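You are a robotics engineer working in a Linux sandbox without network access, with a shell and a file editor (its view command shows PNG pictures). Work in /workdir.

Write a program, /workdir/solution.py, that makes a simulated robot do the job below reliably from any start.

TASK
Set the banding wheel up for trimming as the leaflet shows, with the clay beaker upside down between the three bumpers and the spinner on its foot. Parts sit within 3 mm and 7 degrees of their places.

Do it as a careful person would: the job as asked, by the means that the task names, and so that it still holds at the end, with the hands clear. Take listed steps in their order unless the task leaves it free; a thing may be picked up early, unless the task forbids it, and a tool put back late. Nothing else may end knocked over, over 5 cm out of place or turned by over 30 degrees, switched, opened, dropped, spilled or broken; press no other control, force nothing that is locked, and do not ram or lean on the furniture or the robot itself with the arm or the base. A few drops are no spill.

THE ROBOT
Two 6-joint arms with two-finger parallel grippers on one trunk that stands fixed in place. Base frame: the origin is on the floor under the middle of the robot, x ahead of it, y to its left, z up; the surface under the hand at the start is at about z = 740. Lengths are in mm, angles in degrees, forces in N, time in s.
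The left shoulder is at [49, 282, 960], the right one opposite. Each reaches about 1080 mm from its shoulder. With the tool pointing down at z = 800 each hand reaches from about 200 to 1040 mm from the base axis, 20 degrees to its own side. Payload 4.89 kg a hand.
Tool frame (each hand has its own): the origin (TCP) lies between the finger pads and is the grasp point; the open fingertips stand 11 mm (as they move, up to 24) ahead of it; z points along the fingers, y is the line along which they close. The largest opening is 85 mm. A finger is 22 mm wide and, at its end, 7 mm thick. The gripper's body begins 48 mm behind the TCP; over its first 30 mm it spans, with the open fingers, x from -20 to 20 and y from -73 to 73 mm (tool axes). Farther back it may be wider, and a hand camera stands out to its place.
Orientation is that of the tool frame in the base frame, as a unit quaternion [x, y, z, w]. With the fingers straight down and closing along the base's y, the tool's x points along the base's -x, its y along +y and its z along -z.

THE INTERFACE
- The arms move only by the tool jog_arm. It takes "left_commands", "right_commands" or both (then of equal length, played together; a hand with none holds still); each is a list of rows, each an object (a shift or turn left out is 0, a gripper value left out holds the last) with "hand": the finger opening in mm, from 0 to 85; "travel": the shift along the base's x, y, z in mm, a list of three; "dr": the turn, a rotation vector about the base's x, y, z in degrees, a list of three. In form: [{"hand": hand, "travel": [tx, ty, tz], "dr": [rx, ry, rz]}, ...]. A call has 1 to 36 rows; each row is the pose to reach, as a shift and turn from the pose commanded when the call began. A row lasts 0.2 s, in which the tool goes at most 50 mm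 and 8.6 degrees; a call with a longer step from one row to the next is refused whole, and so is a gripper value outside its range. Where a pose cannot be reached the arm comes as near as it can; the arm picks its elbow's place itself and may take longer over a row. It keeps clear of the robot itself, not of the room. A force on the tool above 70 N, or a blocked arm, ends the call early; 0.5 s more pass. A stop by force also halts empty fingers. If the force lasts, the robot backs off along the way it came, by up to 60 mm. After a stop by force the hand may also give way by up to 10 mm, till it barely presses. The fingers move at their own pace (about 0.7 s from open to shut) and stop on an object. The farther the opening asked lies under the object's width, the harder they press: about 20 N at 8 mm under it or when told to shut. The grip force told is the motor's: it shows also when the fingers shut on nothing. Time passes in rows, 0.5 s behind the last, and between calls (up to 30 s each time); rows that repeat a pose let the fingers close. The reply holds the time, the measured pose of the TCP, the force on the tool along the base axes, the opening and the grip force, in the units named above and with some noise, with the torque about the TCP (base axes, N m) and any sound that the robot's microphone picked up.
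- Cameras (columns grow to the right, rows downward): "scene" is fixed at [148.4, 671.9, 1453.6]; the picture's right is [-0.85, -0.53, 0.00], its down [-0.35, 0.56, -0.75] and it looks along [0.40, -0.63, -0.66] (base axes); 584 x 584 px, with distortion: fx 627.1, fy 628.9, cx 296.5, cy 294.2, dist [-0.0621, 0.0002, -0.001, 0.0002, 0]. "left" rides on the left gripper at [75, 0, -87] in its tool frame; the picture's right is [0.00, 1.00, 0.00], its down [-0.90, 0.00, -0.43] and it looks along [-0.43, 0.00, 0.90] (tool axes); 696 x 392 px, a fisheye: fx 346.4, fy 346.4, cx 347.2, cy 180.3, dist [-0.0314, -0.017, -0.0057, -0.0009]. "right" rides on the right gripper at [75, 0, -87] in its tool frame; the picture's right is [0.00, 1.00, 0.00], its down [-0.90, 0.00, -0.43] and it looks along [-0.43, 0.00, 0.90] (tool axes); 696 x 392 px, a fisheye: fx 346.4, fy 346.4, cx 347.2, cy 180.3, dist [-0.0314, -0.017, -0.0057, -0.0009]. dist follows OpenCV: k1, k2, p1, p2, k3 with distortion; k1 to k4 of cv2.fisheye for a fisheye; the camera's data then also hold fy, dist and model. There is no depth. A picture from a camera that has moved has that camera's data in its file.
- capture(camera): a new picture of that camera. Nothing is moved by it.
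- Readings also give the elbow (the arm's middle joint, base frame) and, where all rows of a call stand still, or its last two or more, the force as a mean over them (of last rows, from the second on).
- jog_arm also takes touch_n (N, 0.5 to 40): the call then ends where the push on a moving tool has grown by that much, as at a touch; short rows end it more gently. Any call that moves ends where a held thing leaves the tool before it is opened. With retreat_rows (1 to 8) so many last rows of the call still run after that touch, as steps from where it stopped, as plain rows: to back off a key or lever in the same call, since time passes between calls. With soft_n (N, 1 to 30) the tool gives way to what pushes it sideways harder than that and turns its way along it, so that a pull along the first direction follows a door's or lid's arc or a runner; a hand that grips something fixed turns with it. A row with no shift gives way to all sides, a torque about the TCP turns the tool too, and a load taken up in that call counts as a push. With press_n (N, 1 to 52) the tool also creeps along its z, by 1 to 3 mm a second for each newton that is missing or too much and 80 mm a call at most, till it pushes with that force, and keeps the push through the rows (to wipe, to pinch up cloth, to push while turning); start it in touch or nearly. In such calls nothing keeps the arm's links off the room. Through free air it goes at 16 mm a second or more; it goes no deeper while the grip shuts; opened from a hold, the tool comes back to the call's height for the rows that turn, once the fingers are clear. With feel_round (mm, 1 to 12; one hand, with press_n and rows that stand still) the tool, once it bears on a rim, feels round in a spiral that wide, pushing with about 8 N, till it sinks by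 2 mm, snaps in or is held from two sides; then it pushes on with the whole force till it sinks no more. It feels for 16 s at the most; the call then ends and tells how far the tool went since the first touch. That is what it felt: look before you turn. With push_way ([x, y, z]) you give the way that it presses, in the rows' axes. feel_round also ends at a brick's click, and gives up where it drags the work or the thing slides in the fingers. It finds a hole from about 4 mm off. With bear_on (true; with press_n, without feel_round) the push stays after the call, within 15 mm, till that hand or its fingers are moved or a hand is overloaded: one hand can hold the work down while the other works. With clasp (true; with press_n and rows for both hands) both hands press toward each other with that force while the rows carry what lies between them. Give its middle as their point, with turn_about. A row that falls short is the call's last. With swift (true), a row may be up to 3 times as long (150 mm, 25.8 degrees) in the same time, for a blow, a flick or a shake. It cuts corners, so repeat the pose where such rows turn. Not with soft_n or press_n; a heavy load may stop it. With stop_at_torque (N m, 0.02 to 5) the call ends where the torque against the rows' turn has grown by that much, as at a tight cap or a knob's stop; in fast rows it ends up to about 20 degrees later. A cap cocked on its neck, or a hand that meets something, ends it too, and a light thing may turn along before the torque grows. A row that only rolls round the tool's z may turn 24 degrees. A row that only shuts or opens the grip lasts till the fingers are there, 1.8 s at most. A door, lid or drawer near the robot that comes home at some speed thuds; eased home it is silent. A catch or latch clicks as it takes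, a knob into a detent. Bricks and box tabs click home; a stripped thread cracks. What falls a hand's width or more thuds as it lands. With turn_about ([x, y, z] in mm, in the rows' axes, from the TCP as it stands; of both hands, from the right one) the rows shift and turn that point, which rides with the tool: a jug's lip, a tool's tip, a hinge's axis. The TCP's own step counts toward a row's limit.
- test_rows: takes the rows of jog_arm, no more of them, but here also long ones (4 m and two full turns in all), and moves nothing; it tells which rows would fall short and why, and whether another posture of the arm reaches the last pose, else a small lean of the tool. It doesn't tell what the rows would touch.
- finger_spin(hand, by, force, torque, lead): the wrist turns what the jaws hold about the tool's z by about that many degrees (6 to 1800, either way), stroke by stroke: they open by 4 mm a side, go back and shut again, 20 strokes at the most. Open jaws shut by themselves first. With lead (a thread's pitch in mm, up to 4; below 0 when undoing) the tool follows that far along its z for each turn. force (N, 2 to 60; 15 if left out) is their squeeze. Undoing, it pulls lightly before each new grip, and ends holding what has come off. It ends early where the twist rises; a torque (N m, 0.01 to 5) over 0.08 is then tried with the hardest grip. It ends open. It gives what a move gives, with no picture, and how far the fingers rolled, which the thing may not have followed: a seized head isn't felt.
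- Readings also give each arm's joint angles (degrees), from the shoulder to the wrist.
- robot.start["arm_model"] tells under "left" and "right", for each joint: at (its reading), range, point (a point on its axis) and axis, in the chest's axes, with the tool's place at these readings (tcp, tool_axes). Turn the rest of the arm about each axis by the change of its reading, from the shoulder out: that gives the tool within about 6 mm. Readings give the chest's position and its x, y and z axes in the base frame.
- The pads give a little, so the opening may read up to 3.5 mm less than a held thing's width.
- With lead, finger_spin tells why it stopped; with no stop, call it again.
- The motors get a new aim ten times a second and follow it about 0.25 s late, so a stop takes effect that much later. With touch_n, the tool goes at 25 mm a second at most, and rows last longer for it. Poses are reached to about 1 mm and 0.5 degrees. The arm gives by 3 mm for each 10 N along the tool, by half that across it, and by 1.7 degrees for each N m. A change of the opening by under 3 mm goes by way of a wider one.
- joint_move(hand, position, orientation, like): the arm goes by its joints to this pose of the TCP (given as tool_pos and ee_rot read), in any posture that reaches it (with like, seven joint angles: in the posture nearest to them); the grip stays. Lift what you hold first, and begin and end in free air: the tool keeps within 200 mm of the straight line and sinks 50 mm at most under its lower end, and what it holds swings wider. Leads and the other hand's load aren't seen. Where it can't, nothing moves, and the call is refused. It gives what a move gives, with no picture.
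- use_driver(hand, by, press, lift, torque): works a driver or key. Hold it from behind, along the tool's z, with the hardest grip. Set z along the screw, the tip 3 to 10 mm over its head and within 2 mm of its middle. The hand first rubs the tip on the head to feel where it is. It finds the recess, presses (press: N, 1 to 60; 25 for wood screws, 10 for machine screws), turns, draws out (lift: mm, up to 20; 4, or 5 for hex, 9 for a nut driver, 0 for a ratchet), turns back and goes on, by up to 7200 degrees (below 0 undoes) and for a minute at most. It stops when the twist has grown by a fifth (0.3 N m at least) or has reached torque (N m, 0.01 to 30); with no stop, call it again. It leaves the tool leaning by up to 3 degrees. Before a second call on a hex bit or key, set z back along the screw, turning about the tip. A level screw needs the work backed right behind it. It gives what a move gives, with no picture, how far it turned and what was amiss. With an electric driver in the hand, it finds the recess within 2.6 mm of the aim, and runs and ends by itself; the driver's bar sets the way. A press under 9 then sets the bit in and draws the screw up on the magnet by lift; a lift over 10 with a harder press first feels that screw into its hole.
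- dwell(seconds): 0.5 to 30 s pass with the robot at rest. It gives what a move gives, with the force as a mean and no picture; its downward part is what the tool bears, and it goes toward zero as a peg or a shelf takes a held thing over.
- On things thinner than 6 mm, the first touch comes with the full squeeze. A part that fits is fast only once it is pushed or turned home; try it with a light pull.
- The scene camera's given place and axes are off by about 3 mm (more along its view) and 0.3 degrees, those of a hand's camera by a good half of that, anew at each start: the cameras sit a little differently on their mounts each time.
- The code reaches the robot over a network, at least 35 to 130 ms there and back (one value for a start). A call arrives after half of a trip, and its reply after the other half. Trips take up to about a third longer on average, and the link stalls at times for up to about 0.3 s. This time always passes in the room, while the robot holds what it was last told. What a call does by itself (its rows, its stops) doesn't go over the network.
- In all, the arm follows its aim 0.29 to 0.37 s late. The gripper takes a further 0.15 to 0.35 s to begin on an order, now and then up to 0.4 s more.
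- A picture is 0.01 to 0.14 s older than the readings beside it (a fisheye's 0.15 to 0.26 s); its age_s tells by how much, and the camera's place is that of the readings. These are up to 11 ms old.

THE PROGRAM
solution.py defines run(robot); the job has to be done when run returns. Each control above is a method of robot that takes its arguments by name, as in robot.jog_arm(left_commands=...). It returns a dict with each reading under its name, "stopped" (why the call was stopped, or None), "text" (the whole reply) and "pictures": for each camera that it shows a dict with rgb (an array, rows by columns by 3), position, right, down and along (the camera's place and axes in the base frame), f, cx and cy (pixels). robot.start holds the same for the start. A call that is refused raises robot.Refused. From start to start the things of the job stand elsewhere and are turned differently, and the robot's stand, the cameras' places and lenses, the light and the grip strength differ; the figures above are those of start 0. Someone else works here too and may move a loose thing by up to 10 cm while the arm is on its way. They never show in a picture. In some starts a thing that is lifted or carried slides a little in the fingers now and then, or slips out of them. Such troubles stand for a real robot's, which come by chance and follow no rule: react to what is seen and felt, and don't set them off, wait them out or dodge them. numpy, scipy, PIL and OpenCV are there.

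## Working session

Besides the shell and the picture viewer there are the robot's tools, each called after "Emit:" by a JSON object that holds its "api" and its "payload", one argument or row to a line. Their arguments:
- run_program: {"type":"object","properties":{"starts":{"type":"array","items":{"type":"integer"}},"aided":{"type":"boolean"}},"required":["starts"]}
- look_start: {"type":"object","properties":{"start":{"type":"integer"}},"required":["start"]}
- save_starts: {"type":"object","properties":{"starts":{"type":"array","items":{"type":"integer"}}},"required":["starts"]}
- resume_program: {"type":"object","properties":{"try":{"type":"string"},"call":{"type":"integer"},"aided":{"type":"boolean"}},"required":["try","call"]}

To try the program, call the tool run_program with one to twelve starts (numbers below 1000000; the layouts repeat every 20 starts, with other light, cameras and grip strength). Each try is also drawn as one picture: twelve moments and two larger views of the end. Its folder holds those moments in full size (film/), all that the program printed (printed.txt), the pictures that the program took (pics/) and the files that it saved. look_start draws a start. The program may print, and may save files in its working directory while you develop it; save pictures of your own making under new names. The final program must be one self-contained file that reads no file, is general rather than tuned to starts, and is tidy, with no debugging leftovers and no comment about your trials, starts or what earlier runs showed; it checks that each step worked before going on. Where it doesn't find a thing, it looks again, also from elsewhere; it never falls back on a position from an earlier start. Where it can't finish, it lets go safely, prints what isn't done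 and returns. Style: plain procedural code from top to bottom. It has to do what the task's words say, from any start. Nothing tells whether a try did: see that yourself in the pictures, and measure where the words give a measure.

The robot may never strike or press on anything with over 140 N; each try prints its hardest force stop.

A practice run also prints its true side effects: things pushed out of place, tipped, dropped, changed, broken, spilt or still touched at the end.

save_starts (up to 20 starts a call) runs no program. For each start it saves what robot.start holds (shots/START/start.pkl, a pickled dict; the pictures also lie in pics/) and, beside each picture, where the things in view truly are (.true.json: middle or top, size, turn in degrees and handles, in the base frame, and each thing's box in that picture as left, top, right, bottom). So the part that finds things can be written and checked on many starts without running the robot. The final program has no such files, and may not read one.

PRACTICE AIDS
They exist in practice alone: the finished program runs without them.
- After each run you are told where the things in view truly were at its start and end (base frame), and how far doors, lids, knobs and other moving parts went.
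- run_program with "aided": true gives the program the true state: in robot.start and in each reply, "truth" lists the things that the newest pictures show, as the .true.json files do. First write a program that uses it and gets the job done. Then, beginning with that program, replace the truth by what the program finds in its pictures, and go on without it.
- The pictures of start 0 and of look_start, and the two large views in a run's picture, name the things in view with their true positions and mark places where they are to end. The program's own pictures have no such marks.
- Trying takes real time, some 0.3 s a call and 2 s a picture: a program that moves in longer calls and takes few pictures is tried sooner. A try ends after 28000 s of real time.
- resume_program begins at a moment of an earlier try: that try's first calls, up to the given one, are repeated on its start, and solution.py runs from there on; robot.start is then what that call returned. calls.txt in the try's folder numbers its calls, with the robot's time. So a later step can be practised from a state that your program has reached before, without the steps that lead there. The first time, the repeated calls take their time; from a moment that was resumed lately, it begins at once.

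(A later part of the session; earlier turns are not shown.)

```bash
cd /workdir; wc -l src/*.py; cat src/a_models.py src/b_vision.py
```

```text
  165 src/a_models.py
  279 src/b_vision.py
  259 src/c_finding.py
  218 src/d_motion.py
  205 src/e_looking.py
  382 src/f_handling.py
 1508 total
"""Set the banding wheel up for trimming, in the order of the leaflet.

Lengths are in mm and angles in degrees.  The pose of a part or of a tool is a
4 x 4 matrix; a part's origin is the middle of its foot and its z is its axis.
"""
import cv2
import numpy as np
from scipy import ndimage
from scipy.spatial.transform import Rotation

# ---------------------------------------------------------------- the parts

# Outlines (radius, height) of the turned parts, from the foot outward and up.
PROFILE = {
    "stand": [(0, 0), (65, 0), (65, 10), (63.7, 11), (17, 14), (17, 48.2), (15, 50),
              (6, 50), (6, 80), (3.7, 83.2), (0, 83.2)],
    "pan": [(17.8, 0), (88, 0), (92.8, 2), (100, 56.6), (97, 56.6), (89, 6), (86, 3),
            (21.5, 3), (21.5, 23), (20.5, 24), (17.8, 24), (17.8, 0)],
    "bearing": [(7, 0), (15.2, 0), (15.9, 0.7), (15.9, 11.3), (15.2, 12), (7, 12), (7, 0)],
    "head": [(0, 0), (20, 0), (20, 22), (75, 22), (75, 32), (0, 32)],
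    "pin": [(0, 0), (3, 0), (4, 1.5), (4, 9), (6, 9), (6, 22.3), (4.2, 25), (0, 25)],
    "bat": [(20.7, 0), (78, 0), (78, 10), (20.7, 10), (20.7, 0)],
    "post": [(0, 0), (3, 0), (4, 1.5), (4, 9), (7, 9), (7, 23), (4, 23), (4, 41), (2.8, 43), (0, 43)],
    "bumper": [(5, 0), (13, 0), (14, 1.4), (14, 14.6), (13, 16), (6, 16), (5, 15.4), (5, 0)],
    "beaker": [(0, 0), (28, 0), (28, 51), (26.5, 58.4), (22.5, 66), (18, 66), (18, 62), (0, 62)],
    "spinner": [(0, 0), (15.5, 0), (15.5, 12.6), (14.1, 14), (0, 14)],
    "board": [(0, 0), (25, 0), (25, 15), (0, 15)],
}
# Corners of the outline that show as a sharp line also where they are no silhouette.
CREASES = {"stand": [4, 5, 9], "bearing": [5], "head": [4], "bat": [2, 3], "beaker": [5]}
PIN_CIRCLE = 63.0
POST_CIRCLE = 43.0
# Holes in the top face: (circle they lie on, angle of the first of three, radius).
HOLES = {"head": [(PIN_CIRCLE, 0, 4.2)], "bat": [(PIN_CIRCLE, 0, 6.8), (POST_CIRCLE, 60, 4.45)]}
# Arcs of the head's three windows: (radius, half of the angle that they span).
WINDOWS = {"head": [(27, 27), (50, 36)]}
THIRDS = (0, 120, 240)
# Where a part goes: (its base, distance from the base's axis, first angle, height of its foot, depth of the fit).
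SEATS = {"pan": ("stand", 0, 0, 20, 63), "bearing": ("pan", 0, 0, 30, 33), "head": ("pan", 0, 0, 42, 21),
         "pin": ("head", PIN_CIRCLE, 0, 23, 9), "bat": ("head", 0, 0, 32, 16),
         "post": ("bat", POST_CIRCLE, 60, 1, 9), "bumper": ("bat", POST_CIRCLE, 60, 24, 20),
         "beaker": ("bat", 0, 0, 10, 34), "spinner": ("beaker", 0, 0, 62, 4)}
STAGES = ["stand", *SEATS]
BULKY = ("pan", "head", "bat")
SLENDER = ("pin", "post")
SQUAT = ("bearing", "bumper", "spinner")
# Rings (radius, height) on which a part shows its own colour.
BODY = {"stand": [(35, 13), (55, 11)], "pan": [(40, 3), (70, 3)], "bearing": [(11.5, 12)], "head": [(56, 32)],
        "pin": [(1.5, 4), (2.5, 13), (2.5, 20)], "bat": [(30, 10), (53, 10)], "post": [(3.5, 16), (1, 28), (1, 38)],
        "bumper": [(10, 15)], "beaker": [(12, 62), (20, 50)], "spinner": [(9, 13)]}
# Colours against the table's, as ranges of log(red / green), log(blue / green) and log(brightness).
COLOUR = {"stand": [(-0.6, -0.14), (0.12, 0.6), (-1.8, 0.0)],
          "pan": [(-0.5, -0.12), (-0.2, 0.06), (-1.8, -0.2)],
          "bearing": [(-0.1, 0.06), (-0.05, 0.2), (-1.4, 0.6)],
          "head": [(-0.14, 0.02), (0.02, 0.22), (-1.0, 0.6)],
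          "pin": [(0.08, 0.45), (-1.2, -0.33), (-2.5, 0.2)],
          "bat": [(0.12, 0.4), (-0.3, -0.04), (-1.4, -0.2)],
          "post": [(-0.12, 0.08), (-0.08, 0.25), (-3.0, -0.75)],
          "bumper": [(0.4, 1.4), (-0.3, 0.1), (-1.8, 0.0)],
          "beaker": [(-0.04, 0.04), (-0.04, 0.12), (-0.9, 0.5)],
          "spinner": [(0.03, 0.4), (-1.4, -0.3), (-1.6, 0.3)],
          "wood": [(0.09, 0.35), (-0.4, -0.1), (-1.3, 0.1)],
          "table": [(-0.03, 0.05), (-0.08, 0.05), (-0.8, 0.6)]}
# Edges of an open finger as its camera sees them, in the tool frame: (from, to, points to use).
FINGER_EDGES = [((9.7, 43, 9.5), (9.7, 49.3, 9.5), 8), ((8.2, 42.03, 9.5), (-7.7, 42.03, 9.5), 14),
                ((-9.7, 42.03, 7.5), (-9.7, 42.03, -25.5), 20), ((9.7, 50.3, 8.5), (9.7, 50.3, 2.5), 6),
                ((9.7, 45.2, 6.5), (9.7, 45.2, -23.5), 14)]

HEIGHT = {name: max(z for _, z in outline) for name, outline in PROFILE.items()}
RADIUS = {name: max(r for r, _ in outline) for name, outline in PROFILE.items()}

TABLE = 740.0
UP = np.array([0.0, 0.0, 1.0])
CELL = 0.25
SECTION = {}


# ---------------------------------------------------------------- geometry

def heading(angle):
    return np.array([np.cos(np.radians(angle)), np.sin(np.radians(angle)), 0.0])


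def pose_at(position, turn=(0, 0, 0)):
    """Pose from a position and a rotation vector."""
    pose = np.eye(4)
    pose[:3, :3] = Rotation.from_rotvec(np.array(turn, float), degrees=True).as_matrix()
    pose[:3, 3] = position
    return pose


def upright(xy, z, yaw=0.0):
    return pose_at((xy[0], xy[1], z), (0, 0, yaw))


def shifted(pose, shift):
    return pose_at(shift) @ pose


def apply(pose, points):
    """Points carried by a pose, or by each of a stack of poses."""
    shift = pose[:3, 3] if pose.ndim == 2 else pose[:, None, :3, 3]
    return np.asarray(points, float) @ np.swapaxes(pose[..., :3, :3], -1, -2) + shift


def inverse(pose):
    return np.linalg.inv(pose)


def yaw_of(pose):
    return np.degrees(np.arctan2(pose[1, 0], pose[0, 0]))


def tilt_of(pose):
    return np.degrees(np.arccos(np.clip(pose[2, 2], -1, 1)))


def wrap(angle, period=360):
    return (angle + period / 2) % period - period / 2


def flat_distance(a, b):
    return float(np.hypot(a[0] - b[0], a[1] - b[1]))


def middle(name, pose):
    return apply(pose, (0, 0, HEIGHT[name] / 2))


def seats_on_base(name):
    """The places of a part's foot, in the frame of its base."""
    _, distance, angle, height, _ = SEATS[name]
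    return [distance * heading(angle + third) + height * UP for third in (THIRDS if distance else (0,))]


def depth_in(name, points):
    """How deep points (in the part's frame) lie in the part; below 0 outside."""
    margin = 20
    if name not in SECTION:
        shape = (int((HEIGHT[name] + 2 * margin) / CELL), int((RADIUS[name] + margin) / CELL))
        solid = np.zeros(shape, np.uint8)
        cv2.fillPoly(solid, [np.round((np.array(PROFILE[name]) + (0, margin)) / CELL).astype(np.int32)], 1)
        SECTION[name] = CELL * (ndimage.distance_transform_edt(solid) - ndimage.distance_transform_edt(1 - solid))
    table = SECTION[name]
    row = np.clip(np.round((points[..., 2] + margin) / CELL), 0, table.shape[0] - 1).astype(int)
    col = np.clip(np.round(np.hypot(points[..., 0], points[..., 1]) / CELL), 0, table.shape[1] - 1).astype(int)
    return table[row, col]


def fingertip(gap):
    """How far the fingertips stand ahead of the TCP at this opening."""
    return np.sqrt(57.5 ** 2 - (gap / 2 - 5.5) ** 2) - 33


def gripper_blocks(gap):
    """Convex blocks in the tool frame, each as two end faces (z, half width in x, y from, y to)."""
    tip, y = fingertip(gap), gap / 2
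    blocks = []
    for faces in ([(tip, 11, y, y + 7.5), (tip - 38, 11, y, y + 14)],
                  [(tip - 35, 14, y + 3, y + 29), (tip - 56, 20, y, y + 31)],
                  [(tip - 46, 20, y + 3, y + 31), (-78, 20, 6, 64)]):
        blocks.append(faces)
        blocks.append([(z, x, -b, -a) for z, x, a, b in faces])
    blocks.append([(-48, 20, -14, 14), (-78, 30, -38, 38)])
    return blocks
# ---------------------------------------------------------------- pictures

def pixels(view, points):
    """Where points given in the camera's frame show in the fisheye picture."""
    off_axis = np.hypot(points[..., 0], points[..., 1]) + 1e-9
    angle = np.arctan2(off_axis, points[..., 2])
    radius = angle * np.polyval(view["lens"], np.minimum(angle, 1.3) ** 2)
    return view["centre"] + view["focal"] * points[..., :2] * (radius / off_axis)[..., None]


def project(view, points):
    return pixels(view, apply(inverse(view["camera"]), points))


def sample(image, uv):
    """Values of an image at pixel positions of any shape."""
    flat = uv.reshape(-1, 2).astype(np.float32)
    count = len(flat)
    flat = np.pad(flat, ((0, -count % 1024 + 1024), (0, 0))).reshape(-1, 1024, 2)
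    values = cv2.remap(image, flat, None, cv2.INTER_LINEAR)
    return values.reshape((-1,) + image.shape[2:])[:count].reshape(uv.shape[:-1] + image.shape[2:])


def make_view(picture, tool, gap, mount, white=None):
    """A picture with its camera's pose and a mask of what the gripper leaves clear.

    Its light is linear and relative to white, the table's colour; without that, it is measured.
    """
    view = {"camera": tool @ mount, "tool": tool,
            "centre": np.array([picture["cx"], picture["cy"]]),
            "focal": np.array([picture["f"], picture["fy"]]),
            "lens": list(picture["dist"])[::-1] + [1.0]}
    rgb = picture["rgb"].astype(np.float32)
    rows, cols = np.indices(rgb.shape[:2])
    clear = (np.hypot(cols - picture["cx"], rows - picture["cy"]) < 0.985 * picture["f"]).astype(np.uint8)
    clear[:3], clear[-3:] = 0, 0
    for faces in gripper_blocks(gap):
        corners = np.array([(side * x, y, z) for z, x, a, b in faces for side in (-1, 1) for y in (a, b)])
        uv = project(view, apply(tool, (corners[:, None] + corners).reshape(-1, 3) / 2))
        cv2.fillConvexPoly(clear, cv2.convexHull(np.round(uv).astype(np.int32)), 0)
    view["clear"] = cv2.erode(clear, np.ones((5, 5), np.uint8)).astype(np.float32)
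    if white is None:
        uv = project(view, table_grid(TABLE)[40:320:3, 130:-130:3])
        colours = sample(rgb, uv)[sample(view["clear"], uv) > 0.99]
        colours = colours[colours.max(1) < max(245, np.percentile(colours.max(1), 20) + 1)]
        balance = np.median(colours / (colours[:, 1:2] + 1), 0)
        white = (balance * np.median(colours[:, 1])).astype(np.float32)
    glare = np.clip((rgb.max(2, keepdims=True) - 242) / 10, 0, 1) * (rgb.min(2, keepdims=True) > 190)
    view["white"], view["glare"] = white, glare[..., 0]
    view["light"] = cv2.GaussianBlur(((rgb + 4) / (white + 4)) ** 2, (0, 0), 0.7)
    return view


def likeness(light, name):
    """How well (0 to 1) these colours suit the thing."""
    red, green, blue = np.moveaxis(np.log(light + 1e-4) / 2, -1, 0)
    misfit = 0
    tints = (red - green, blue - green, (red + green + blue) / 3)
    for tint, (low, high), slack in zip(tints, COLOUR[name], (0.04, 0.06, 0.2)):
        misfit = misfit + ((tint - np.clip(tint, low, high)) / slack) ** 2
    return np.exp(-misfit)


# ---------------------------------------------------------------- edges of a part

def arc(radius, z, angles, centre=(0, 0)):
    """Points of a level circle with their tangents."""
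    cos, sin = np.cos(angles), np.sin(angles)
    return np.stack([centre[0] + radius * cos, centre[1] + radius * sin, np.full_like(cos, z),
                     -sin, cos, np.zeros_like(cos)], -1)


def circle(count):
    return np.linspace(0, 2 * np.pi, count, endpoint=False)


def edge_lines(name, eye, spacing):
    """Points and tangents of the edges that face an eye, all in the part's frame."""
    outline = np.array(PROFILE[name], float)
    steps = np.diff(outline, axis=0)
    normals = steps[:, ::-1] * (1, -1)
    eye_radius, eye_angle = np.hypot(eye[0], eye[1]) + 1e-9, np.arctan2(eye[1], eye[0])
    lines = []
    for i, (r, z) in enumerate(outline[:-1]):
        before, after, crease = normals[i - 1], normals[i], i in CREASES.get(name, [])
        if r > 0 and (crease or before[0] * after[1] > before[1] * after[0]):
            angles = circle(int(np.clip(6.3 * r / spacing, 16, 120)))
            sight = np.stack([eye_radius * np.cos(angles) - r, np.full_like(angles, eye[2] - z)], -1)
            facing = (sight @ before > 0).astype(int) + (sight @ after > 0)
            lines.append(arc(r, z, eye_angle + angles[(facing == 1) | ((facing == 2) & crease)]))
        cosine = (r - after[1] * (eye[2] - z) / after[0]) / eye_radius if after[0] > 0 else 1
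        if abs(cosine) < 1:
            length = np.hypot(*steps[i]) * np.sqrt(1 - cosine ** 2) * eye_radius / np.linalg.norm(eye)
            count = max(1, int(length / spacing))
            along = outline[i] + steps[i] * ((np.arange(count) + 0.5) / count)[:, None]
            for side in (-1, 1):
                out = heading(np.degrees(eye_angle + side * np.arccos(cosine)))
                tangent = (steps[i, 0] * out + steps[i, 1] * UP) / np.hypot(*steps[i])
                lines.append(np.hstack([along[:, :1] * out + along[:, 1:] * UP, np.tile(tangent, (count, 1))]))
    for third in THIRDS:
        for distance, angle, radius in HOLES.get(name, []):
            lines.append(arc(radius, HEIGHT[name], circle(20), distance * heading(angle + third)))
        for radius, half in WINDOWS.get(name, []):
            lines.append(arc(radius, HEIGHT[name], np.radians(third + 60 + np.linspace(-half, half, 14))))
    return np.vstack(lines)


def unhidden(points, eye, pose, others):
    """Which points (in the frame of the part at pose, as is the eye) none of the other parts hides."""
    sight = (eye - points) / np.linalg.norm(eye - points, axis=1, keepdims=True)
    rays = points[:, None] + sight[:, None] * np.arange(1.0, 110.0, 1.5)[:, None]
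    keep = np.ones(len(points), bool)
    for other, other_pose in others:
        keep &= depth_in(other, apply(inverse(other_pose) @ pose, rays)).max(1) < 0.4
    return keep


def finger_lines():
    """Points and tangents of the edges of the wide open fingers, in the tool frame."""
    lines = []
    for start, end, count in FINGER_EDGES:
        for side in ((1, 1, 1), (1, -1, 1)):
            points = np.linspace(start, end, count) * side
            tangent = (points[-1] - points[0]) / np.linalg.norm(points[-1] - points[0])
            lines.append(np.hstack([points, np.tile(tangent, (count, 1))]))
    return np.vstack(lines)


def visible_edges(view, name, pose, others=()):
    """The edges of a part that a picture shows, with those of the small parts seated round on it."""
    if name == "fingers":
        return finger_lines()
    eye = apply(inverse(pose), view["camera"][:3, 3])
    spacing = 2 * np.linalg.norm(eye) / view["focal"][0]
    lines, solids = [edge_lines(name, eye, spacing)], [(name, pose)]
    for other, other_pose in others:
        if other in SLENDER + ("bumper",) and SEATS[other][0] == name:
            foot = apply(inverse(pose), other_pose[:3, 3])
            if np.hypot(np.hypot(*foot[:2]) - SEATS[other][1], foot[2] - SEATS[other][3]) < 6:
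                seat = min(seats_on_base(other), key=lambda seat: flat_distance(seat, foot))
                lines.append(edge_lines(other, eye - seat, spacing) + (*seat, 0, 0, 0))
                other_pose = pose @ pose_at(seat)
        solids.append((other, other_pose))
    lines = np.vstack(lines)
    return lines[unhidden(lines[:, :3], eye, pose, solids)]


def in_picture(view, pose, lines):
    """Pixels and normals of edge points, for one pose or a stack of them."""
    uv = project(view, apply(pose, lines[:, :3]))
    along = project(view, apply(pose, lines[:, :3] + 0.1 * lines[:, 3:])) - uv
    return uv, along[..., ::-1] * (1, -1) / (np.linalg.norm(along, axis=-1, keepdims=True) + 1e-9)


def contrast(view, uv, normals):
    """The step in light across these pixels: as it is, and measured against the brightness there."""
    a, b = sample(view["light"], uv + 0.8 * normals), sample(view["light"], uv - 0.8 * normals)
    step = np.linalg.norm(a - b, axis=-1)
    return step, step / (2 * ((a + b).mean(-1) / 2 + 0.02) ** 0.75)


def nearest_edges(view, uv, normals, reach):
    """Offsets along the normals to the best edge within reach pixels, and how far to trust each."""
    offsets = np.arange(-reach - 1, reach + 1.01, 0.5)
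    line = uv[:, None] + normals[:, None] * offsets[:, None]
    step, strength = contrast(view, line, normals[:, None])
    peak = (step[:, 1:-1] >= step[:, :-2]) & (step[:, 1:-1] > step[:, 2:])
    merit = peak * (strength / (strength + 0.15) * np.exp(-0.5 * (offsets / reach) ** 2))[:, 1:-1]
    rows, best = np.arange(len(uv)), merit.argmax(1) + 1
    low, top, high = step[rows, best - 1], step[rows, best], step[rows, best + 1]
    offset = offsets[best] + 0.25 * np.clip((high - low) / (2 * top - low - high + 1e-9), -1, 1)
    trust = np.clip((strength[rows, best] - 0.025) / 0.06, 0, 1) * peak.any(1)
    return offset, trust * (sample(view["clear"], line[rows, best]) > 0.99)


def fit_edges(views, name, poses, spread, others=(), reaches=(4, 3, 2, 1.5, 1.5)):
    """Find the numbers x for which the part's edges lie on those of the pictures.

    poses(x, view) gives the poses of the part and of the camera; spread is how far each
    number may be expected to lie from 0.  Returns x and the share of edges that are met.
    """
    spread = np.array(spread, float)
    x = np.zeros(len(spread))
    for reach in reaches:
        slopes, misses, trusts = [], [], []
        for view in views:
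            pose, camera = poses(x, view)
            lines = visible_edges(dict(view, camera=camera), name, pose, others)
            uv, normals = in_picture(dict(view, camera=camera), pose, lines)
            keep = sample(view["clear"], uv) > 0.99
            if keep.sum() < 6:
                continue
            points, uv, normals = lines[keep, :3], uv[keep], normals[keep]
            offset, trust = nearest_edges(view, uv, normals, reach)
            columns = []
            for nudge in 0.01 * np.eye(len(x)):
                pose, camera = poses(x + nudge, view)
                columns.append(((pixels(view, apply(inverse(camera) @ pose, points)) - uv) * normals).sum(1) / 0.01)
            slopes.append(np.stack(columns, 1))
            misses.append(offset)
            trusts.append(trust)
        if not slopes:
            return x, 0.0
        slope, miss, trust = np.vstack(slopes), np.concatenate(misses), np.concatenate(trusts)
        change = np.zeros(len(x))
        for scale in (reach / 2, reach / 3, reach / 3):
            weight = trust / (1 + ((miss - slope @ change) / scale) ** 2)
            change = np.linalg.solve(slope.T @ (slope * weight[:, None]) + np.diag(spread ** -2),
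                                     slope.T @ (weight * miss) - x / spread ** 2)
        x = x + change
    return x, float((trust * (np.abs(miss - slope @ change) < 0.9)).sum() / (len(miss) + 4))


def fit_pose(views, name, pose, spread, others=(), axes=np.eye(3), reaches=(4, 3, 2, 1.5, 1.5)):
    """Refine a pose; spread tells how free it is to shift along and to turn about each axis.

    Returns the pose and how well (0 to 1) edges and colour bear it out.
    """
    free = np.array(spread) > 0
    pivot = middle(name, pose)

    def poses(x, view):
        twist = np.zeros(6)
        twist[free] = x
        return pose_at(pivot + axes @ twist[:3], axes @ twist[3:]) @ shifted(pose, -pivot), view["camera"]

    x, share = fit_edges(views, name, poses, np.array(spread)[free], others, reaches)
    fitted = poses(x, views[0])[0]
    return fitted, share * float(colour_match(views, name, fitted[None], others)[0])


def fit_mount(views, mount):
    """The camera's true pose on the gripper, from where the open fingers show; and the share of edges met."""
    views = [dict(view, clear=np.ones_like(view["clear"])) for view in views]
    spread = np.array([1.4, 1.4, 3, 0.18, 0.18, 0.18]) / np.sqrt(len(views))
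    x, share = fit_edges(views, "fingers", lambda x, view: (np.eye(4), mount @ pose_at(x[:3], x[3:])),
                         spread, reaches=(12, 8, 5, 3, 2, 1.5))
    return mount @ pose_at(x[:3], x[3:]), share


def colour_match(views, name, poses, others=()):
    """For each of a stack of near poses, how well (0 to 1) the part's body has its colour; some may glint."""
    body = np.vstack([arc(r, z, circle(12))[:, :3] for r, z in BODY[name]])
    pose = poses[len(poses) // 2]
    total, count = np.ones(len(poses)), 1.0
    for view in views:
        points = body[unhidden(body, apply(inverse(pose), view["camera"][:3, 3]), pose, others)]
        uv = project(view, apply(poses, points))
        clear = sample(view["clear"], uv)
        total = total + (clear * likeness(sample(view["light"], uv), name)).sum(1)
        count = count + clear.sum(1)
    return np.minimum(1, 1.3 * total / count)


def best_of(views, name, poses, others=()):
    """Of a stack of near poses, the one whose edges and colour stand out most, and by how much."""
    total, count = 0, 8.0
    for view in views:
        lines = visible_edges(view, name, poses[len(poses) // 2], others)
        uv, normals = in_picture(view, poses, lines[::1 + len(lines) // 200])
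        clear = sample(view["clear"], uv)
        strength = contrast(view, uv, normals)[1]
        total = total + (clear * strength / (strength + 0.15)).sum(1)
        count = count + clear.sum(1)
    scores = total / count * colour_match(views, name, poses, others)
    return poses[scores.argmax()], float(scores.max())


def slid(pose, reach, step, axes=np.eye(3)[:2]):
    """A stack of the pose shifted over a square grid."""
    offsets = step * np.arange(-round(reach / step), round(reach / step) + 1)
    poses = np.tile(pose, (len(offsets) ** 2, 1, 1))
    poses[:, :3, 3] += np.stack(np.meshgrid(offsets, offsets), -1).reshape(-1, 2) @ axes
    return poses


def spun(pose, angles):
    """A stack of the pose turned about its own axis."""
    return np.array([pose @ pose_at((0, 0, 0), (0, 0, angle)) for angle in angles])
```

```bash
cd /workdir; cat src/c_finding.py src/d_motion.py
```

```text
# ---------------------------------------------------------------- finding the parts

COUNT = {"stand": 1, "pan": 1, "head": 1, "bat": 1, "beaker": 1, "spinner": 1, "bumper": 3,
         "pin": 3, "post": 3, "bearing": 1}
# The ring (radius, height) by which a part is known from above.
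RIM = {"stand": (65, 10), "pan": (99, 56.6), "bearing": (16, 12), "head": (75, 32), "bat": (78, 10),
       "bumper": (14, 15), "beaker": (22.5, 66), "spinner": (15.5, 14)}
LIKELY, FOUND, SURE = 0.3, 0.42, 0.62
FLOORS = {"pan": 3, "head": 32, "bat": 10}
# The tilts at which a part may come to rest: first the usual ones, then those after a fall.
TILTS = {"stand": [(0,)], "pan": [(0,), (6, 14)], "head": [(0,), (6, 14)], "bat": [(0,), (6, 14)],
         "pin": [(0,), (90,), (60, 120)], "post": [(0,), (90,), (70, 110)], "beaker": [(0,), (90,)],
         "bearing": [(0,), (25, 50, 90)], "bumper": [(0,), (25, 50, 90)], "spinner": [(0,), (25, 50, 90)]}
PEG = 9
BOARD_TOP = TABLE + HEIGHT["board"]
BOARD_SIZE, LEAFLET_SIZE = (200, 80), (430, 200)
BAT_REST = TABLE + 18
MAP_CELL = 2.0
MAP_X, MAP_Y = np.arange(180, 1100, MAP_CELL), np.arange(-760, 760, MAP_CELL)


def table_grid(z):
    return np.stack(np.broadcast_arrays(MAP_X[:, None], MAP_Y, float(z)), -1)


def on_map(image, points):
    """Values of a map of the table under these points."""
    row = np.clip(np.round((points[..., 0] - MAP_X[0]) / MAP_CELL), 0, len(MAP_X) - 1).astype(int)
    col = np.clip(np.round((points[..., 1] - MAP_Y[0]) / MAP_CELL), 0, len(MAP_Y) - 1).astype(int)
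    return image[row, col]


def laid_flat(view, z):
    """The picture laid on the level plane at z: (window of the map, light, how well it is seen, pixels)."""
    eye = view["camera"][:3, 3]
    reach = 1.2 * (eye[2] - z)
    window = np.ix_(np.abs(MAP_X - eye[0]) < reach, np.abs(MAP_Y - eye[1]) < reach)
    points = table_grid(z)[window]
    uv = project(view, points)
    steepness = (eye[2] - z) / np.linalg.norm(points - eye, axis=-1)
    weight = (sample(view["clear"], uv) > 0.99) * np.clip((steepness - 0.64) / 0.16, 0, 1)
    return window, sample(view["light"], uv), weight.astype(np.float32), uv


def edge_field(light):
    """Strength (0 to 1) and doubled direction of the edges in a picture, as complex numbers."""
    tone = light ** 0.3
    field = ((cv2.Sobel(tone, cv2.CV_32F, 1, 0) + 1j * cv2.Sobel(tone, cv2.CV_32F, 0, 1)) ** 2).sum(-1)
    return field / (np.abs(field) + 0.12)


def ring_kernel(inner, outer):
    """A soft ring on the map that sums to 1, and the doubled direction from its middle."""
    cells = np.arange(-int(outer / MAP_CELL) - 1, int(outer / MAP_CELL) + 2)
    offset = cells + 1j * cells[:, None]
    radius = MAP_CELL * np.abs(offset)
    ring = np.clip(1 - np.abs(radius - np.clip(radius, inner, outer)) / MAP_CELL, 0, 1)
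    return ring / ring.sum(), np.exp(2j * np.angle(offset))


def spread_over(image, kernel):
    return cv2.filter2D(image.astype(np.float32), -1, kernel.astype(np.float32), borderType=cv2.BORDER_CONSTANT)


def hint_map(views, name, z):
    """How much each place looks like the part in all pictures, with its rim or its body at height z."""
    colour, shape, patch, lone, weights = np.zeros((5, len(MAP_X), len(MAP_Y)), np.float32)
    for view in views:
        window, light, weight, _ = laid_flat(view, z)
        like = likeness(light, name) * weight
        if name in SLENDER:
            core, around = ring_kernel(0, 3)[0], ring_kernel(14, 18)[0]
            shape[window] += weight - spread_over(like, around)
            weights[window] += spread_over(weight, core)
        else:
            radius = RIM[name][0]
            core, (rim, direction) = ring_kernel(0.6 * radius, 0.8 * radius)[0], ring_kernel(radius, radius)
            field = edge_field(light)
            for component in (np.real, np.imag):
                shape[window] += spread_over(component(field) * weight, rim * component(direction))
            weights[window] += spread_over(weight, rim)
            if name in SQUAT:
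                # One that leans shows no ring, only a lone patch of edges in its colour.
                inside, around, busy = ring_kernel(0, 13)[0], ring_kernel(26, 34)[0], np.abs(field)
                patch[window] += spread_over(busy * like, inside)
                lone[window] += spread_over(busy * weight, inside) - spread_over(busy * weight, around)
        colour[window] += spread_over(like, core)
    weights += 0.2
    return (colour * (0.1 * weights + shape) + 1.5 * patch * lone) / weights ** 2


def near(mask, distance):
    """The cells of the map within this distance of the marked ones."""
    return MAP_CELL * ndimage.distance_transform_edt(~mask) <= distance if mask.any() else mask


def disc(centre, radius):
    return np.hypot(MAP_X[:, None] - centre[0], MAP_Y - centre[1]) < radius


def wide_parts(mask, radius):
    """What is left of a map where a disc of this radius fits in."""
    return near(~near(~mask, radius), radius)


def outside_rectangle(x, y, angle, size):
    along, across = heading(angle), heading(angle + 90)
    return np.maximum(np.abs(x * along[0] + y * along[1]) - size[0] / 2,
                      np.abs(x * across[0] + y * across[1]) - size[1] / 2)


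def best_rectangle(evidence, size):
    """The rectangle of this size in front of the robot whose border stands out most on a map."""
    half = int(np.hypot(*size) / 2 / MAP_CELL) + 10
    cells = MAP_CELL * np.arange(-half, half + 1)
    in_front = (MAP_X[:, None] > 300) & (np.abs(MAP_Y) < 500)
    tried = []
    for angle in range(0, 180, 2):
        outside = outside_rectangle(cells[:, None], cells, angle, size)
        scores = spread_over(evidence, (np.abs(outside) < 14) * -np.sign(outside)) * in_front
        tried.append((scores.max(), angle, *np.unravel_index(scores.argmax(), scores.shape)))
    _, angle, row, col = max(tried)
    return outside_rectangle(MAP_X[:, None] - MAP_X[row], MAP_Y - MAP_Y[col], angle, size) < 0


def map_table(views, large):
    """Maps of the bare table, of the parts board and of tall things, given the large parts."""
    bare, busy, seen, wood, seen_high = np.zeros((5, len(MAP_X), len(MAP_Y)), np.float32)
    for view in views:
        window, light, weight, uv = laid_flat(view, TABLE)
        plain = (likeness(light, "table") + sample(view["glare"], uv) > 0.5) & (np.abs(edge_field(light)) < 0.3)
        plain = ndimage.binary_opening(plain, np.ones((7, 7)))
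        bare[window] += weight * plain
        busy[window] += weight * ~plain
        seen[window] += weight
        window, light, weight, _ = laid_flat(view, BOARD_TOP)
        wood[window] += weight * likeness(light, "wood")
        seen_high[window] += weight
    covered = ~free_of(large)
    board = best_rectangle(wood / (seen_high + 0.02) * ~covered, BOARD_SIZE)
    leaflet = best_rectangle(busy / (seen + 0.02) * ~covered * ~board, LEAFLET_SIZE)
    bare = (bare > 0) & ~leaflet
    labels, _ = ndimage.label(wide_parts(bare, 11))
    floor = bare & near(labels == 1 + np.bincount(labels.ravel())[1:].argmax(), 8)
    tall = leaflet | wide_parts(~floor & ~leaflet & ~near(board, 14) & ~near(covered, 26), 24)
    maps = {"bare": floor, "board": board, "tall": tall}
    for key in ("board", "tall"):
        maps["from " + key] = MAP_CELL * (ndimage.distance_transform_edt(~maps[key]) - ndimage.distance_transform_edt(maps[key]))
    return maps


def resting_poses(name, level, tilt):
    """The ways in which a part may rest on a surface at this tilt, with its middle over the origin."""
    if tilt == 0:
        return [upright((0, 0), level - PEG * (name in SLENDER and level == BOARD_TOP))]
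    poses = [pose_at((0, 0, 0), tilt * heading(angle)) for angle in np.arange(0, 360, 22.5)]
    return [shifted(pose, (0, 0, level - lowest(name, pose)) - middle(name, pose) * (1, 1, 0)) for pose in poses]


def lowest(name, pose):
    """Height of a part's lowest point."""
    outline = np.array(PROFILE[name])
    return pose[2, 3] + (outline[:, 1] * pose[2, 2] - outline[:, 0] * np.hypot(pose[0, 2], pose[1, 2])).min()


def board_round(name, pose):
    """The piece of the parts board that hides the peg of a part standing in it."""
    sunk = name in SLENDER and tilt_of(pose) < 10 and abs(pose[2, 3] + PEG - BOARD_TOP) < 2
    return [("board", upright(pose[:3, 3], TABLE))] if sunk else []


def settle(views, name, pose, reach, others=()):
    """Fit a part that rests near this pose."""
    others = [*others, *board_round(name, pose)]
    pose = best_of(views, name, slid(pose, reach, max(1.0, reach / 8)), others)[0]
    if name in HOLES:
        pose = best_of(views, name, spun(pose, np.arange(-60, 60, 1.5)), others)[0]
    lean = 8 if abs(wrap(tilt_of(pose), 90)) > 1 else 0
    spin = 8 if name in HOLES or tilt_of(pose) > 1 else 0
    return fit_pose(views, name, pose, (3, 3, lean * RADIUS[name] / 300, lean, lean, spin), others)


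def shows(view, name, place):
    """The share of a part's outline that would be in clear view if it stood here."""
    points = arc(RADIUS[name], 0, circle(16))[:, :3] + place
    ahead = apply(inverse(view["camera"]), points)[:, 2] > 0
    return float((sample(view["clear"], project(view, points)) * ahead).mean())


def locate(views, name, place, levels, others=()):
    """The pose in which the part best explains the pictures near this place, and how well it does."""
    views = [view for view in views if shows(view, name, place) > 0.4]
    views = sorted(views, key=lambda view: np.linalg.norm(view["camera"][:3, 3] - place))[:4]
    best, best_score = None, 0.0
    for rank, tilts in enumerate(TILTS[name] if views else []):
        poses = [shifted(pose, place * (1, 1, 0)) for level in levels for tilt in tilts
                 for pose in resting_poses(name, level, tilt)]
        reach = 12 if RADIUS[name] > 20 else 8
        tried = [best_of(views, name, slid(pose, reach, 2), [*others, *board_round(name, pose)]) for pose in poses]
        for pose, _ in sorted(tried, key=lambda entry: -entry[1])[:3]:
            pose, score = settle(views, name, pose, 2, others)
            if score - 0.05 * rank > best_score:
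                best, best_score = pose, score - 0.05 * rank
        if best_score > 0.8:
            break
    return best, best_score


def usual_levels(name):
    if name == "bat":
        return [BAT_REST, TABLE]
    return [TABLE, BOARD_TOP] if name in SLENDER + SQUAT else [TABLE]


def find_parts(views, name, wanted, levels, allowed, others=()):
    """Up to so many poses of this kind of part in the allowed area of the map, the surest first."""
    rises = (7, 18) if name in SLENDER else (RIM[name][1],)
    heights = sorted({level + rise for level in levels for rise in rises})
    maps = np.array([hint_map(views, name, z) for z in heights])
    hints = maps.max(0) * allowed
    found = []
    for _ in range(wanted + 6):
        row, col = np.unravel_index(hints.argmax(), hints.shape)
        if hints[row, col] < 0.01 or sum(score > SURE for _, score in found) >= wanted:
            break
        place = np.array([MAP_X[row], MAP_Y[col], heights[maps[:, row, col].argmax()]])
        hints[disc(place, max(14, RADIUS[name]))] = 0
        pose, score = locate(views, name, place, levels, others)
        if score > LIKELY and on_map(allowed, middle(name, pose)):
            found = sorted([*found, (pose, score)], key=lambda entry: -entry[1])
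            found = [entry for i, entry in enumerate(found) if all(
                flat_distance(middle(name, entry[0]), middle(name, better)) > 15 for better, _ in found[:i])]
    return found


def free_of(parts, margin=5):
    """The area of the map that lies this far clear of these parts."""
    area = np.ones((len(MAP_X), len(MAP_Y)), bool)
    for part in parts:
        area &= ~disc(middle(part["name"], part["pose"]), RADIUS[part["name"]] + margin)
    return area


def take_stock(views):
    """All parts that these pictures show, and the maps of the table."""
    parts, maps, allowed = [], None, True
    for name, wanted in COUNT.items():
        if maps is None and name in SQUAT + SLENDER:
            maps = map_table(views, parts)
            allowed = (maps["from tall"] > 12) & near(~maps["bare"], 4)
        area = allowed & free_of(parts, 5 if name in SLENDER else 10)
        for pose, score in find_parts(views, name, wanted, usual_levels(name), area)[:wanted]:
            parts.append({"name": name, "pose": pose, "score": score})
    # The table goes on under all parts but the bat, which has a rest.  Beyond the parts, it may end anywhere.
    taken = ~free_of(parts) | maps["board"]
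    fixed = ~free_of([part for part in parts if part["name"] == "bat"]) | maps["board"] | maps["tall"]
    maps["bare"] = (maps["bare"] | near(taken, 25)) & ~fixed
    maps["bare"] &= np.outer(*[ndimage.binary_fill_holes(taken.any(axis)) for axis in (1, 0)])
    return parts, maps
# ---------------------------------------------------------------- moving and looking

# Where each arm's first two axes cross, and how far its two long links may span.
SHOULDER = {"left": np.array([60.0, 420.0, 960.0]), "right": np.array([60.0, -420.0, 960.0])}
FULL_STRETCH = 810
SIDE = {"left": 1, "right": -1}
DOWN = pose_at((0, 0, 0), (0, 180, 0))
WIDE_OPEN = 85
LOOKOUT = TABLE + 310


def tool_at(position, yaw=0.0, pitch=0.0):
    """A tool pose; with a pitch the fingers lean toward the yaw's heading, away from the camera."""
    return pose_at(position, (0, 0, yaw)) @ pose_at((0, 0, 0), (0, -pitch, 0)) @ DOWN


def tool_of(job, hand):
    pose = pose_at(job["state"][hand + "_tool_pos"])
    pose[:3, :3] = Rotation.from_quat(job["state"][hand + "_ee_rot"]).as_matrix()
    return pose


def gap_of(job, hand):
    return job["state"][hand + "_finger_gap"]


def bearing_of(hand, point):
    """The direction of the arm when its wrist, which stands 133 mm off the arm's plane, is over a point."""
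    aside = SIDE[hand] * np.arcsin(133 / max(134, flat_distance(point, SHOULDER[hand])))
    return np.degrees(np.arctan2(point[1] - SHOULDER[hand][1], point[0] - SHOULDER[hand][0]) + aside)


def wrist_joints(hand, tool):
    """The middles of the wrist's three joints, from the hand back to the forearm."""
    wrist = apply(tool, (0, 0, -242))
    across = heading(bearing_of(hand, wrist) + 90)
    inward = np.cross(across, tool[:3, 2])
    joint = wrist + 100 * inward / np.linalg.norm(inward)
    return wrist, joint, joint + 127 * SIDE[hand] * across


def stretch(hand, tool):
    return np.linalg.norm(wrist_joints(hand, tool)[2] - SHOULDER[hand])


def roll_of(hand, tool):
    """How far the wrist is rolled from its middle in this pose."""
    wrist = apply(tool, (0, 0, -242))
    return wrap(np.degrees(np.arctan2(-tool[0, 1], tool[1, 1])) - bearing_of(hand, wrist))


def between(hand, start, goal, step):
    """Poses from one to another in steps that a row allows, rolling the wrist the way that it can go."""
    yaws = [roll_of(hand, pose) + bearing_of(hand, apply(pose, (0, 0, -242))) for pose in (start, goal)]
    first, last = [Rotation.from_euler("z", -yaw, degrees=True) * Rotation.from_matrix(pose[:3, :3])
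                   for yaw, pose in zip(yaws, (start, goal))]
    lean, shift = (last * first.inv()).as_rotvec(degrees=True), goal[:3, 3] - start[:3, 3]
    count = int(max(np.linalg.norm(shift) / step, np.hypot(np.linalg.norm(lean), yaws[1] - yaws[0]) / 7.5)) + 1
    return [pose_at(start[:3, 3] + t * shift, (0, 0, yaws[0] + t * (yaws[1] - yaws[0]))) @
            pose_at((0, 0, 0), t * lean) @ pose_at((0, 0, 0), first.as_rotvec(degrees=True))
            for t in np.arange(1, count + 1) / count]


def rows_to(start, poses):
    return [{"travel": (pose[:3, 3] - start[:3, 3]).tolist(),
             "dr": Rotation.from_matrix(pose[:3, :3] @ start[:3, :3].T).as_rotvec(degrees=True).tolist()}
            for pose in poses]


def move(job, hand, goals, opening=None, step=42, rest=2, touch=None):
    """Take the tool through these poses.  With touch (N) it stops at a push; returns whether it did."""
    path = [tool_of(job, hand)]
    for goal in goals:
        path += between(hand, path[-1], goal, step)
    path = path[1:]
    while path:
        count = len(path) if len(path) <= 22 else 18
        poses, path = path[:count], path[count:]
        rows = rows_to(tool_of(job, hand), poses + poses[-1:] * (2 if path else rest))
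        if opening is not None:
            rows = [dict(row, hand=opening) for row in rows]
        options = {"touch_n": touch} if touch else {}
        job["state"] = job["robot"].jog_arm(**{hand + "_commands": rows}, **options)
        check_hold(job, hand)
        if job["state"]["stopped"] and touch:
            return True
        miss = tool_of(job, hand) - poses[-1]
        if job["state"]["stopped"] or np.linalg.norm(miss[:3, 3]) > 20 or np.abs(miss[:3, :3]).max() > 0.1:
            raise RuntimeError(f"the {hand} hand did not get where it was sent: {job['state']['stopped']}")
    return False


def check_hold(job, hand):
    hold = job["hold"]
    if hold and hold["hand"] == hand and gap_of(job, hand) < hold["gap"] - 3:
        part = hold["part"]
        part["pose"], part["score"], job["hold"] = tool_of(job, hand) @ hold["pose"], 0.0, None
        raise RuntimeError(f"the {part['name']} slipped out of the fingers")


def set_fingers(job, hand, opening):
    job["state"] = job["robot"].jog_arm(**{hand + "_commands": [{"hand": opening}] * 3})


def in_reach(job, hand, goal):
    start = tool_of(job, hand)
    above = between(hand, start, shifted(goal, max(0, start[2, 3] - goal[2, 3]) * UP), 400)[::-6][::-1]
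    reply = job["robot"].test_rows(**{hand + "_commands": rows_to(start, above + [goal])})
    return "fall short" not in reply["text"]


def snapshot(job, hand):
    return job["robot"].capture(camera=hand)["pictures"][hand], tool_of(job, hand), gap_of(job, hand)


def look(job, hand):
    return make_view(*snapshot(job, hand), job["mount"][hand], job["white"][hand])


# ---------------------------------------------------------------- keeping clear of things

def gripper_points(opening):
    """Points on the gripper, its wrist and its camera, in the tool frame."""
    points = []
    for first, last in gripper_blocks(opening) + [[(-62, 32, -28, 28), (-120, 32, -28, 28)]]:
        for z, x, a, b in np.linspace(first, last, 5):
            points += [(px, py, z) for px in np.linspace(-x, x, 4) for py in np.linspace(a, b, 2 + int(abs(b - a) / 12))]
    points = np.array(points)
    points[-5 * 4 * 6:, 0] += 70
    return np.vstack([points] + [arc(45, z, circle(16))[:, :3] for z in (-85, -130, -180)])


def wrist_points(hand, tool):
    """Points on the underside of the arm's wrist."""
    return np.vstack([arc(50, centre[2] - 55, circle(12), centre)[:, :3] for centre in wrist_joints(hand, tool)])


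def room_from_tall(job, points):
    """Tall things are known by their foot; the leaflet leans back from it."""
    return on_map(job["maps"]["from tall"], points) + 0.25 * (points[:, 2] - TABLE) + 100 * (points[:, 2] > TABLE + 300)


def clearance(job, hand, tool, opening, parts):
    """How much room (20 at most) the hand has as it comes down to this pose among these parts."""
    points = np.vstack([apply(tool, gripper_points(opening)), wrist_points(hand, tool)])
    room = min(20, room_from_tall(job, points).min(), 10 * (points[:, 2].min() - TABLE))
    low = points[points[:, 2] < BOARD_TOP + 0.5]
    if len(low):
        room = min(room, on_map(job["maps"]["from board"], low).min())
    points = np.vstack([points + lift * UP for lift in (0, 20, 40, 60)])
    for part in parts:
        close = points[np.linalg.norm(points - middle(part["name"], part["pose"]), axis=1) < RADIUS[part["name"]] + 50]
        if len(close):
            room = min(room, -depth_in(part["name"], apply(inverse(part["pose"]), close)).max())
    return room


def awkwardness(job, hand, tool, opening, parts):
    """The cost of a tool pose: little room, a far rolled or leaning wrist, a long reach."""
    roll, lean, reach = abs(roll_of(hand, tool)), 180 - tilt_of(tool), stretch(hand, shifted(tool, 70 * UP))
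    if roll > 160 or lean > 62 or not 200 < reach < FULL_STRETCH:
        return np.inf
    room = clearance(job, hand, tool, opening, parts)
    if room < 0:
        return np.inf
    return max(0, 15 - room) + 4 * max(0, 3 - room) + 0.03 * roll + 0.4 * lean + 0.1 * max(0, reach - 750)


def raised(job, hand, tool, opening, parts, room=12):
    """A tool pose, lifted as far as it takes to have room all round."""
    for lift in range(0, 120, 10):
        if clearance(job, hand, shifted(tool, lift * UP), opening, parts) > room:
            break
    return shifted(tool, lift * UP)


def travel(job, hand, goal, opening=None):
    """Go to a pose over the top of everything on the way, with the other hand out of the way."""
    if job["hand"] != hand:
        park(job)
        job["hand"] = hand
    start, hold = tool_of(job, hand), job["hold"]
    body = gripper_points(WIDE_OPEN if opening == WIDE_OPEN else gap_of(job, hand))
    if hold:
        name = hold["part"]["name"]
        body = np.vstack([body] + [apply(hold["pose"], arc(r, z, circle(16))[:, :3]) for r, z in PROFILE[name]])
    routes = []
    for back in (0, 60, 120):
        corners = [shifted(pose, (-back * (pose[0, 3] > 600), 0, 0)) for pose in (start, goal)]
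        poses = [start] + between(hand, start, corners[0], 15) + between(hand, *corners, 15) + between(hand, corners[1], goal, 15)
        swept = np.vstack([np.vstack([apply(pose, body), wrist_points(hand, pose)]) - pose[2, 3] * UP for pose in poses])
        height = TABLE + HEIGHT["stand"] + 10 - swept[:, 2].min()
        for part in job["parts"]:
            centre = middle(part["name"], part["pose"])
            over = np.hypot(*(swept - centre).T[:2]) < RADIUS[part["name"]] + 35
            if over.any() and not (hold and part is hold["part"]):
                height = max(height, 2 * centre[2] - lowest(part["name"], part["pose"]) + 14 - swept[over, 2].min())
        height = max(height, min(start[2, 3], goal[2, 3]))
        excess = max(stretch(hand, shifted(pose, max(0, height - pose[2, 3]) * UP)) for pose in corners) - FULL_STRETCH
        merit = min(10, room_from_tall(job, swept + height * UP).min()) - 0.02 * back - max(0, excess)
        routes.append((merit, height, corners, back))
    _, height, corners, back = max(routes, key=lambda route: route[0])
    poses = [start, *corners, goal] if back else [start, goal]
    goals = [shifted(pose, max(0, height - pose[2, 3]) * UP) for pose in poses]
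    if opening is not None and start[2, 3] < height - 20:
        move(job, hand, goals[:1], rest=0)
        goals = goals[1:]
    move(job, hand, goals, opening, step=32 if hold else 45)
    if np.linalg.norm((tool_of(job, hand) - goal)[:3, 3]) > 2 and move(job, hand, [goal], step=10, touch=10):
        raise RuntimeError(f"the {hand} hand met something on its way down")


def park(job):
    """Bring the hand that worked last up and out to its own side."""
    hand = job["hand"]
    if hand and job["maps"]:
        travel(job, hand, tool_at((430, 520 * SIDE[hand], LOOKOUT)), None if job["hold"] else WIDE_OPEN)
        job["hand"] = None
```

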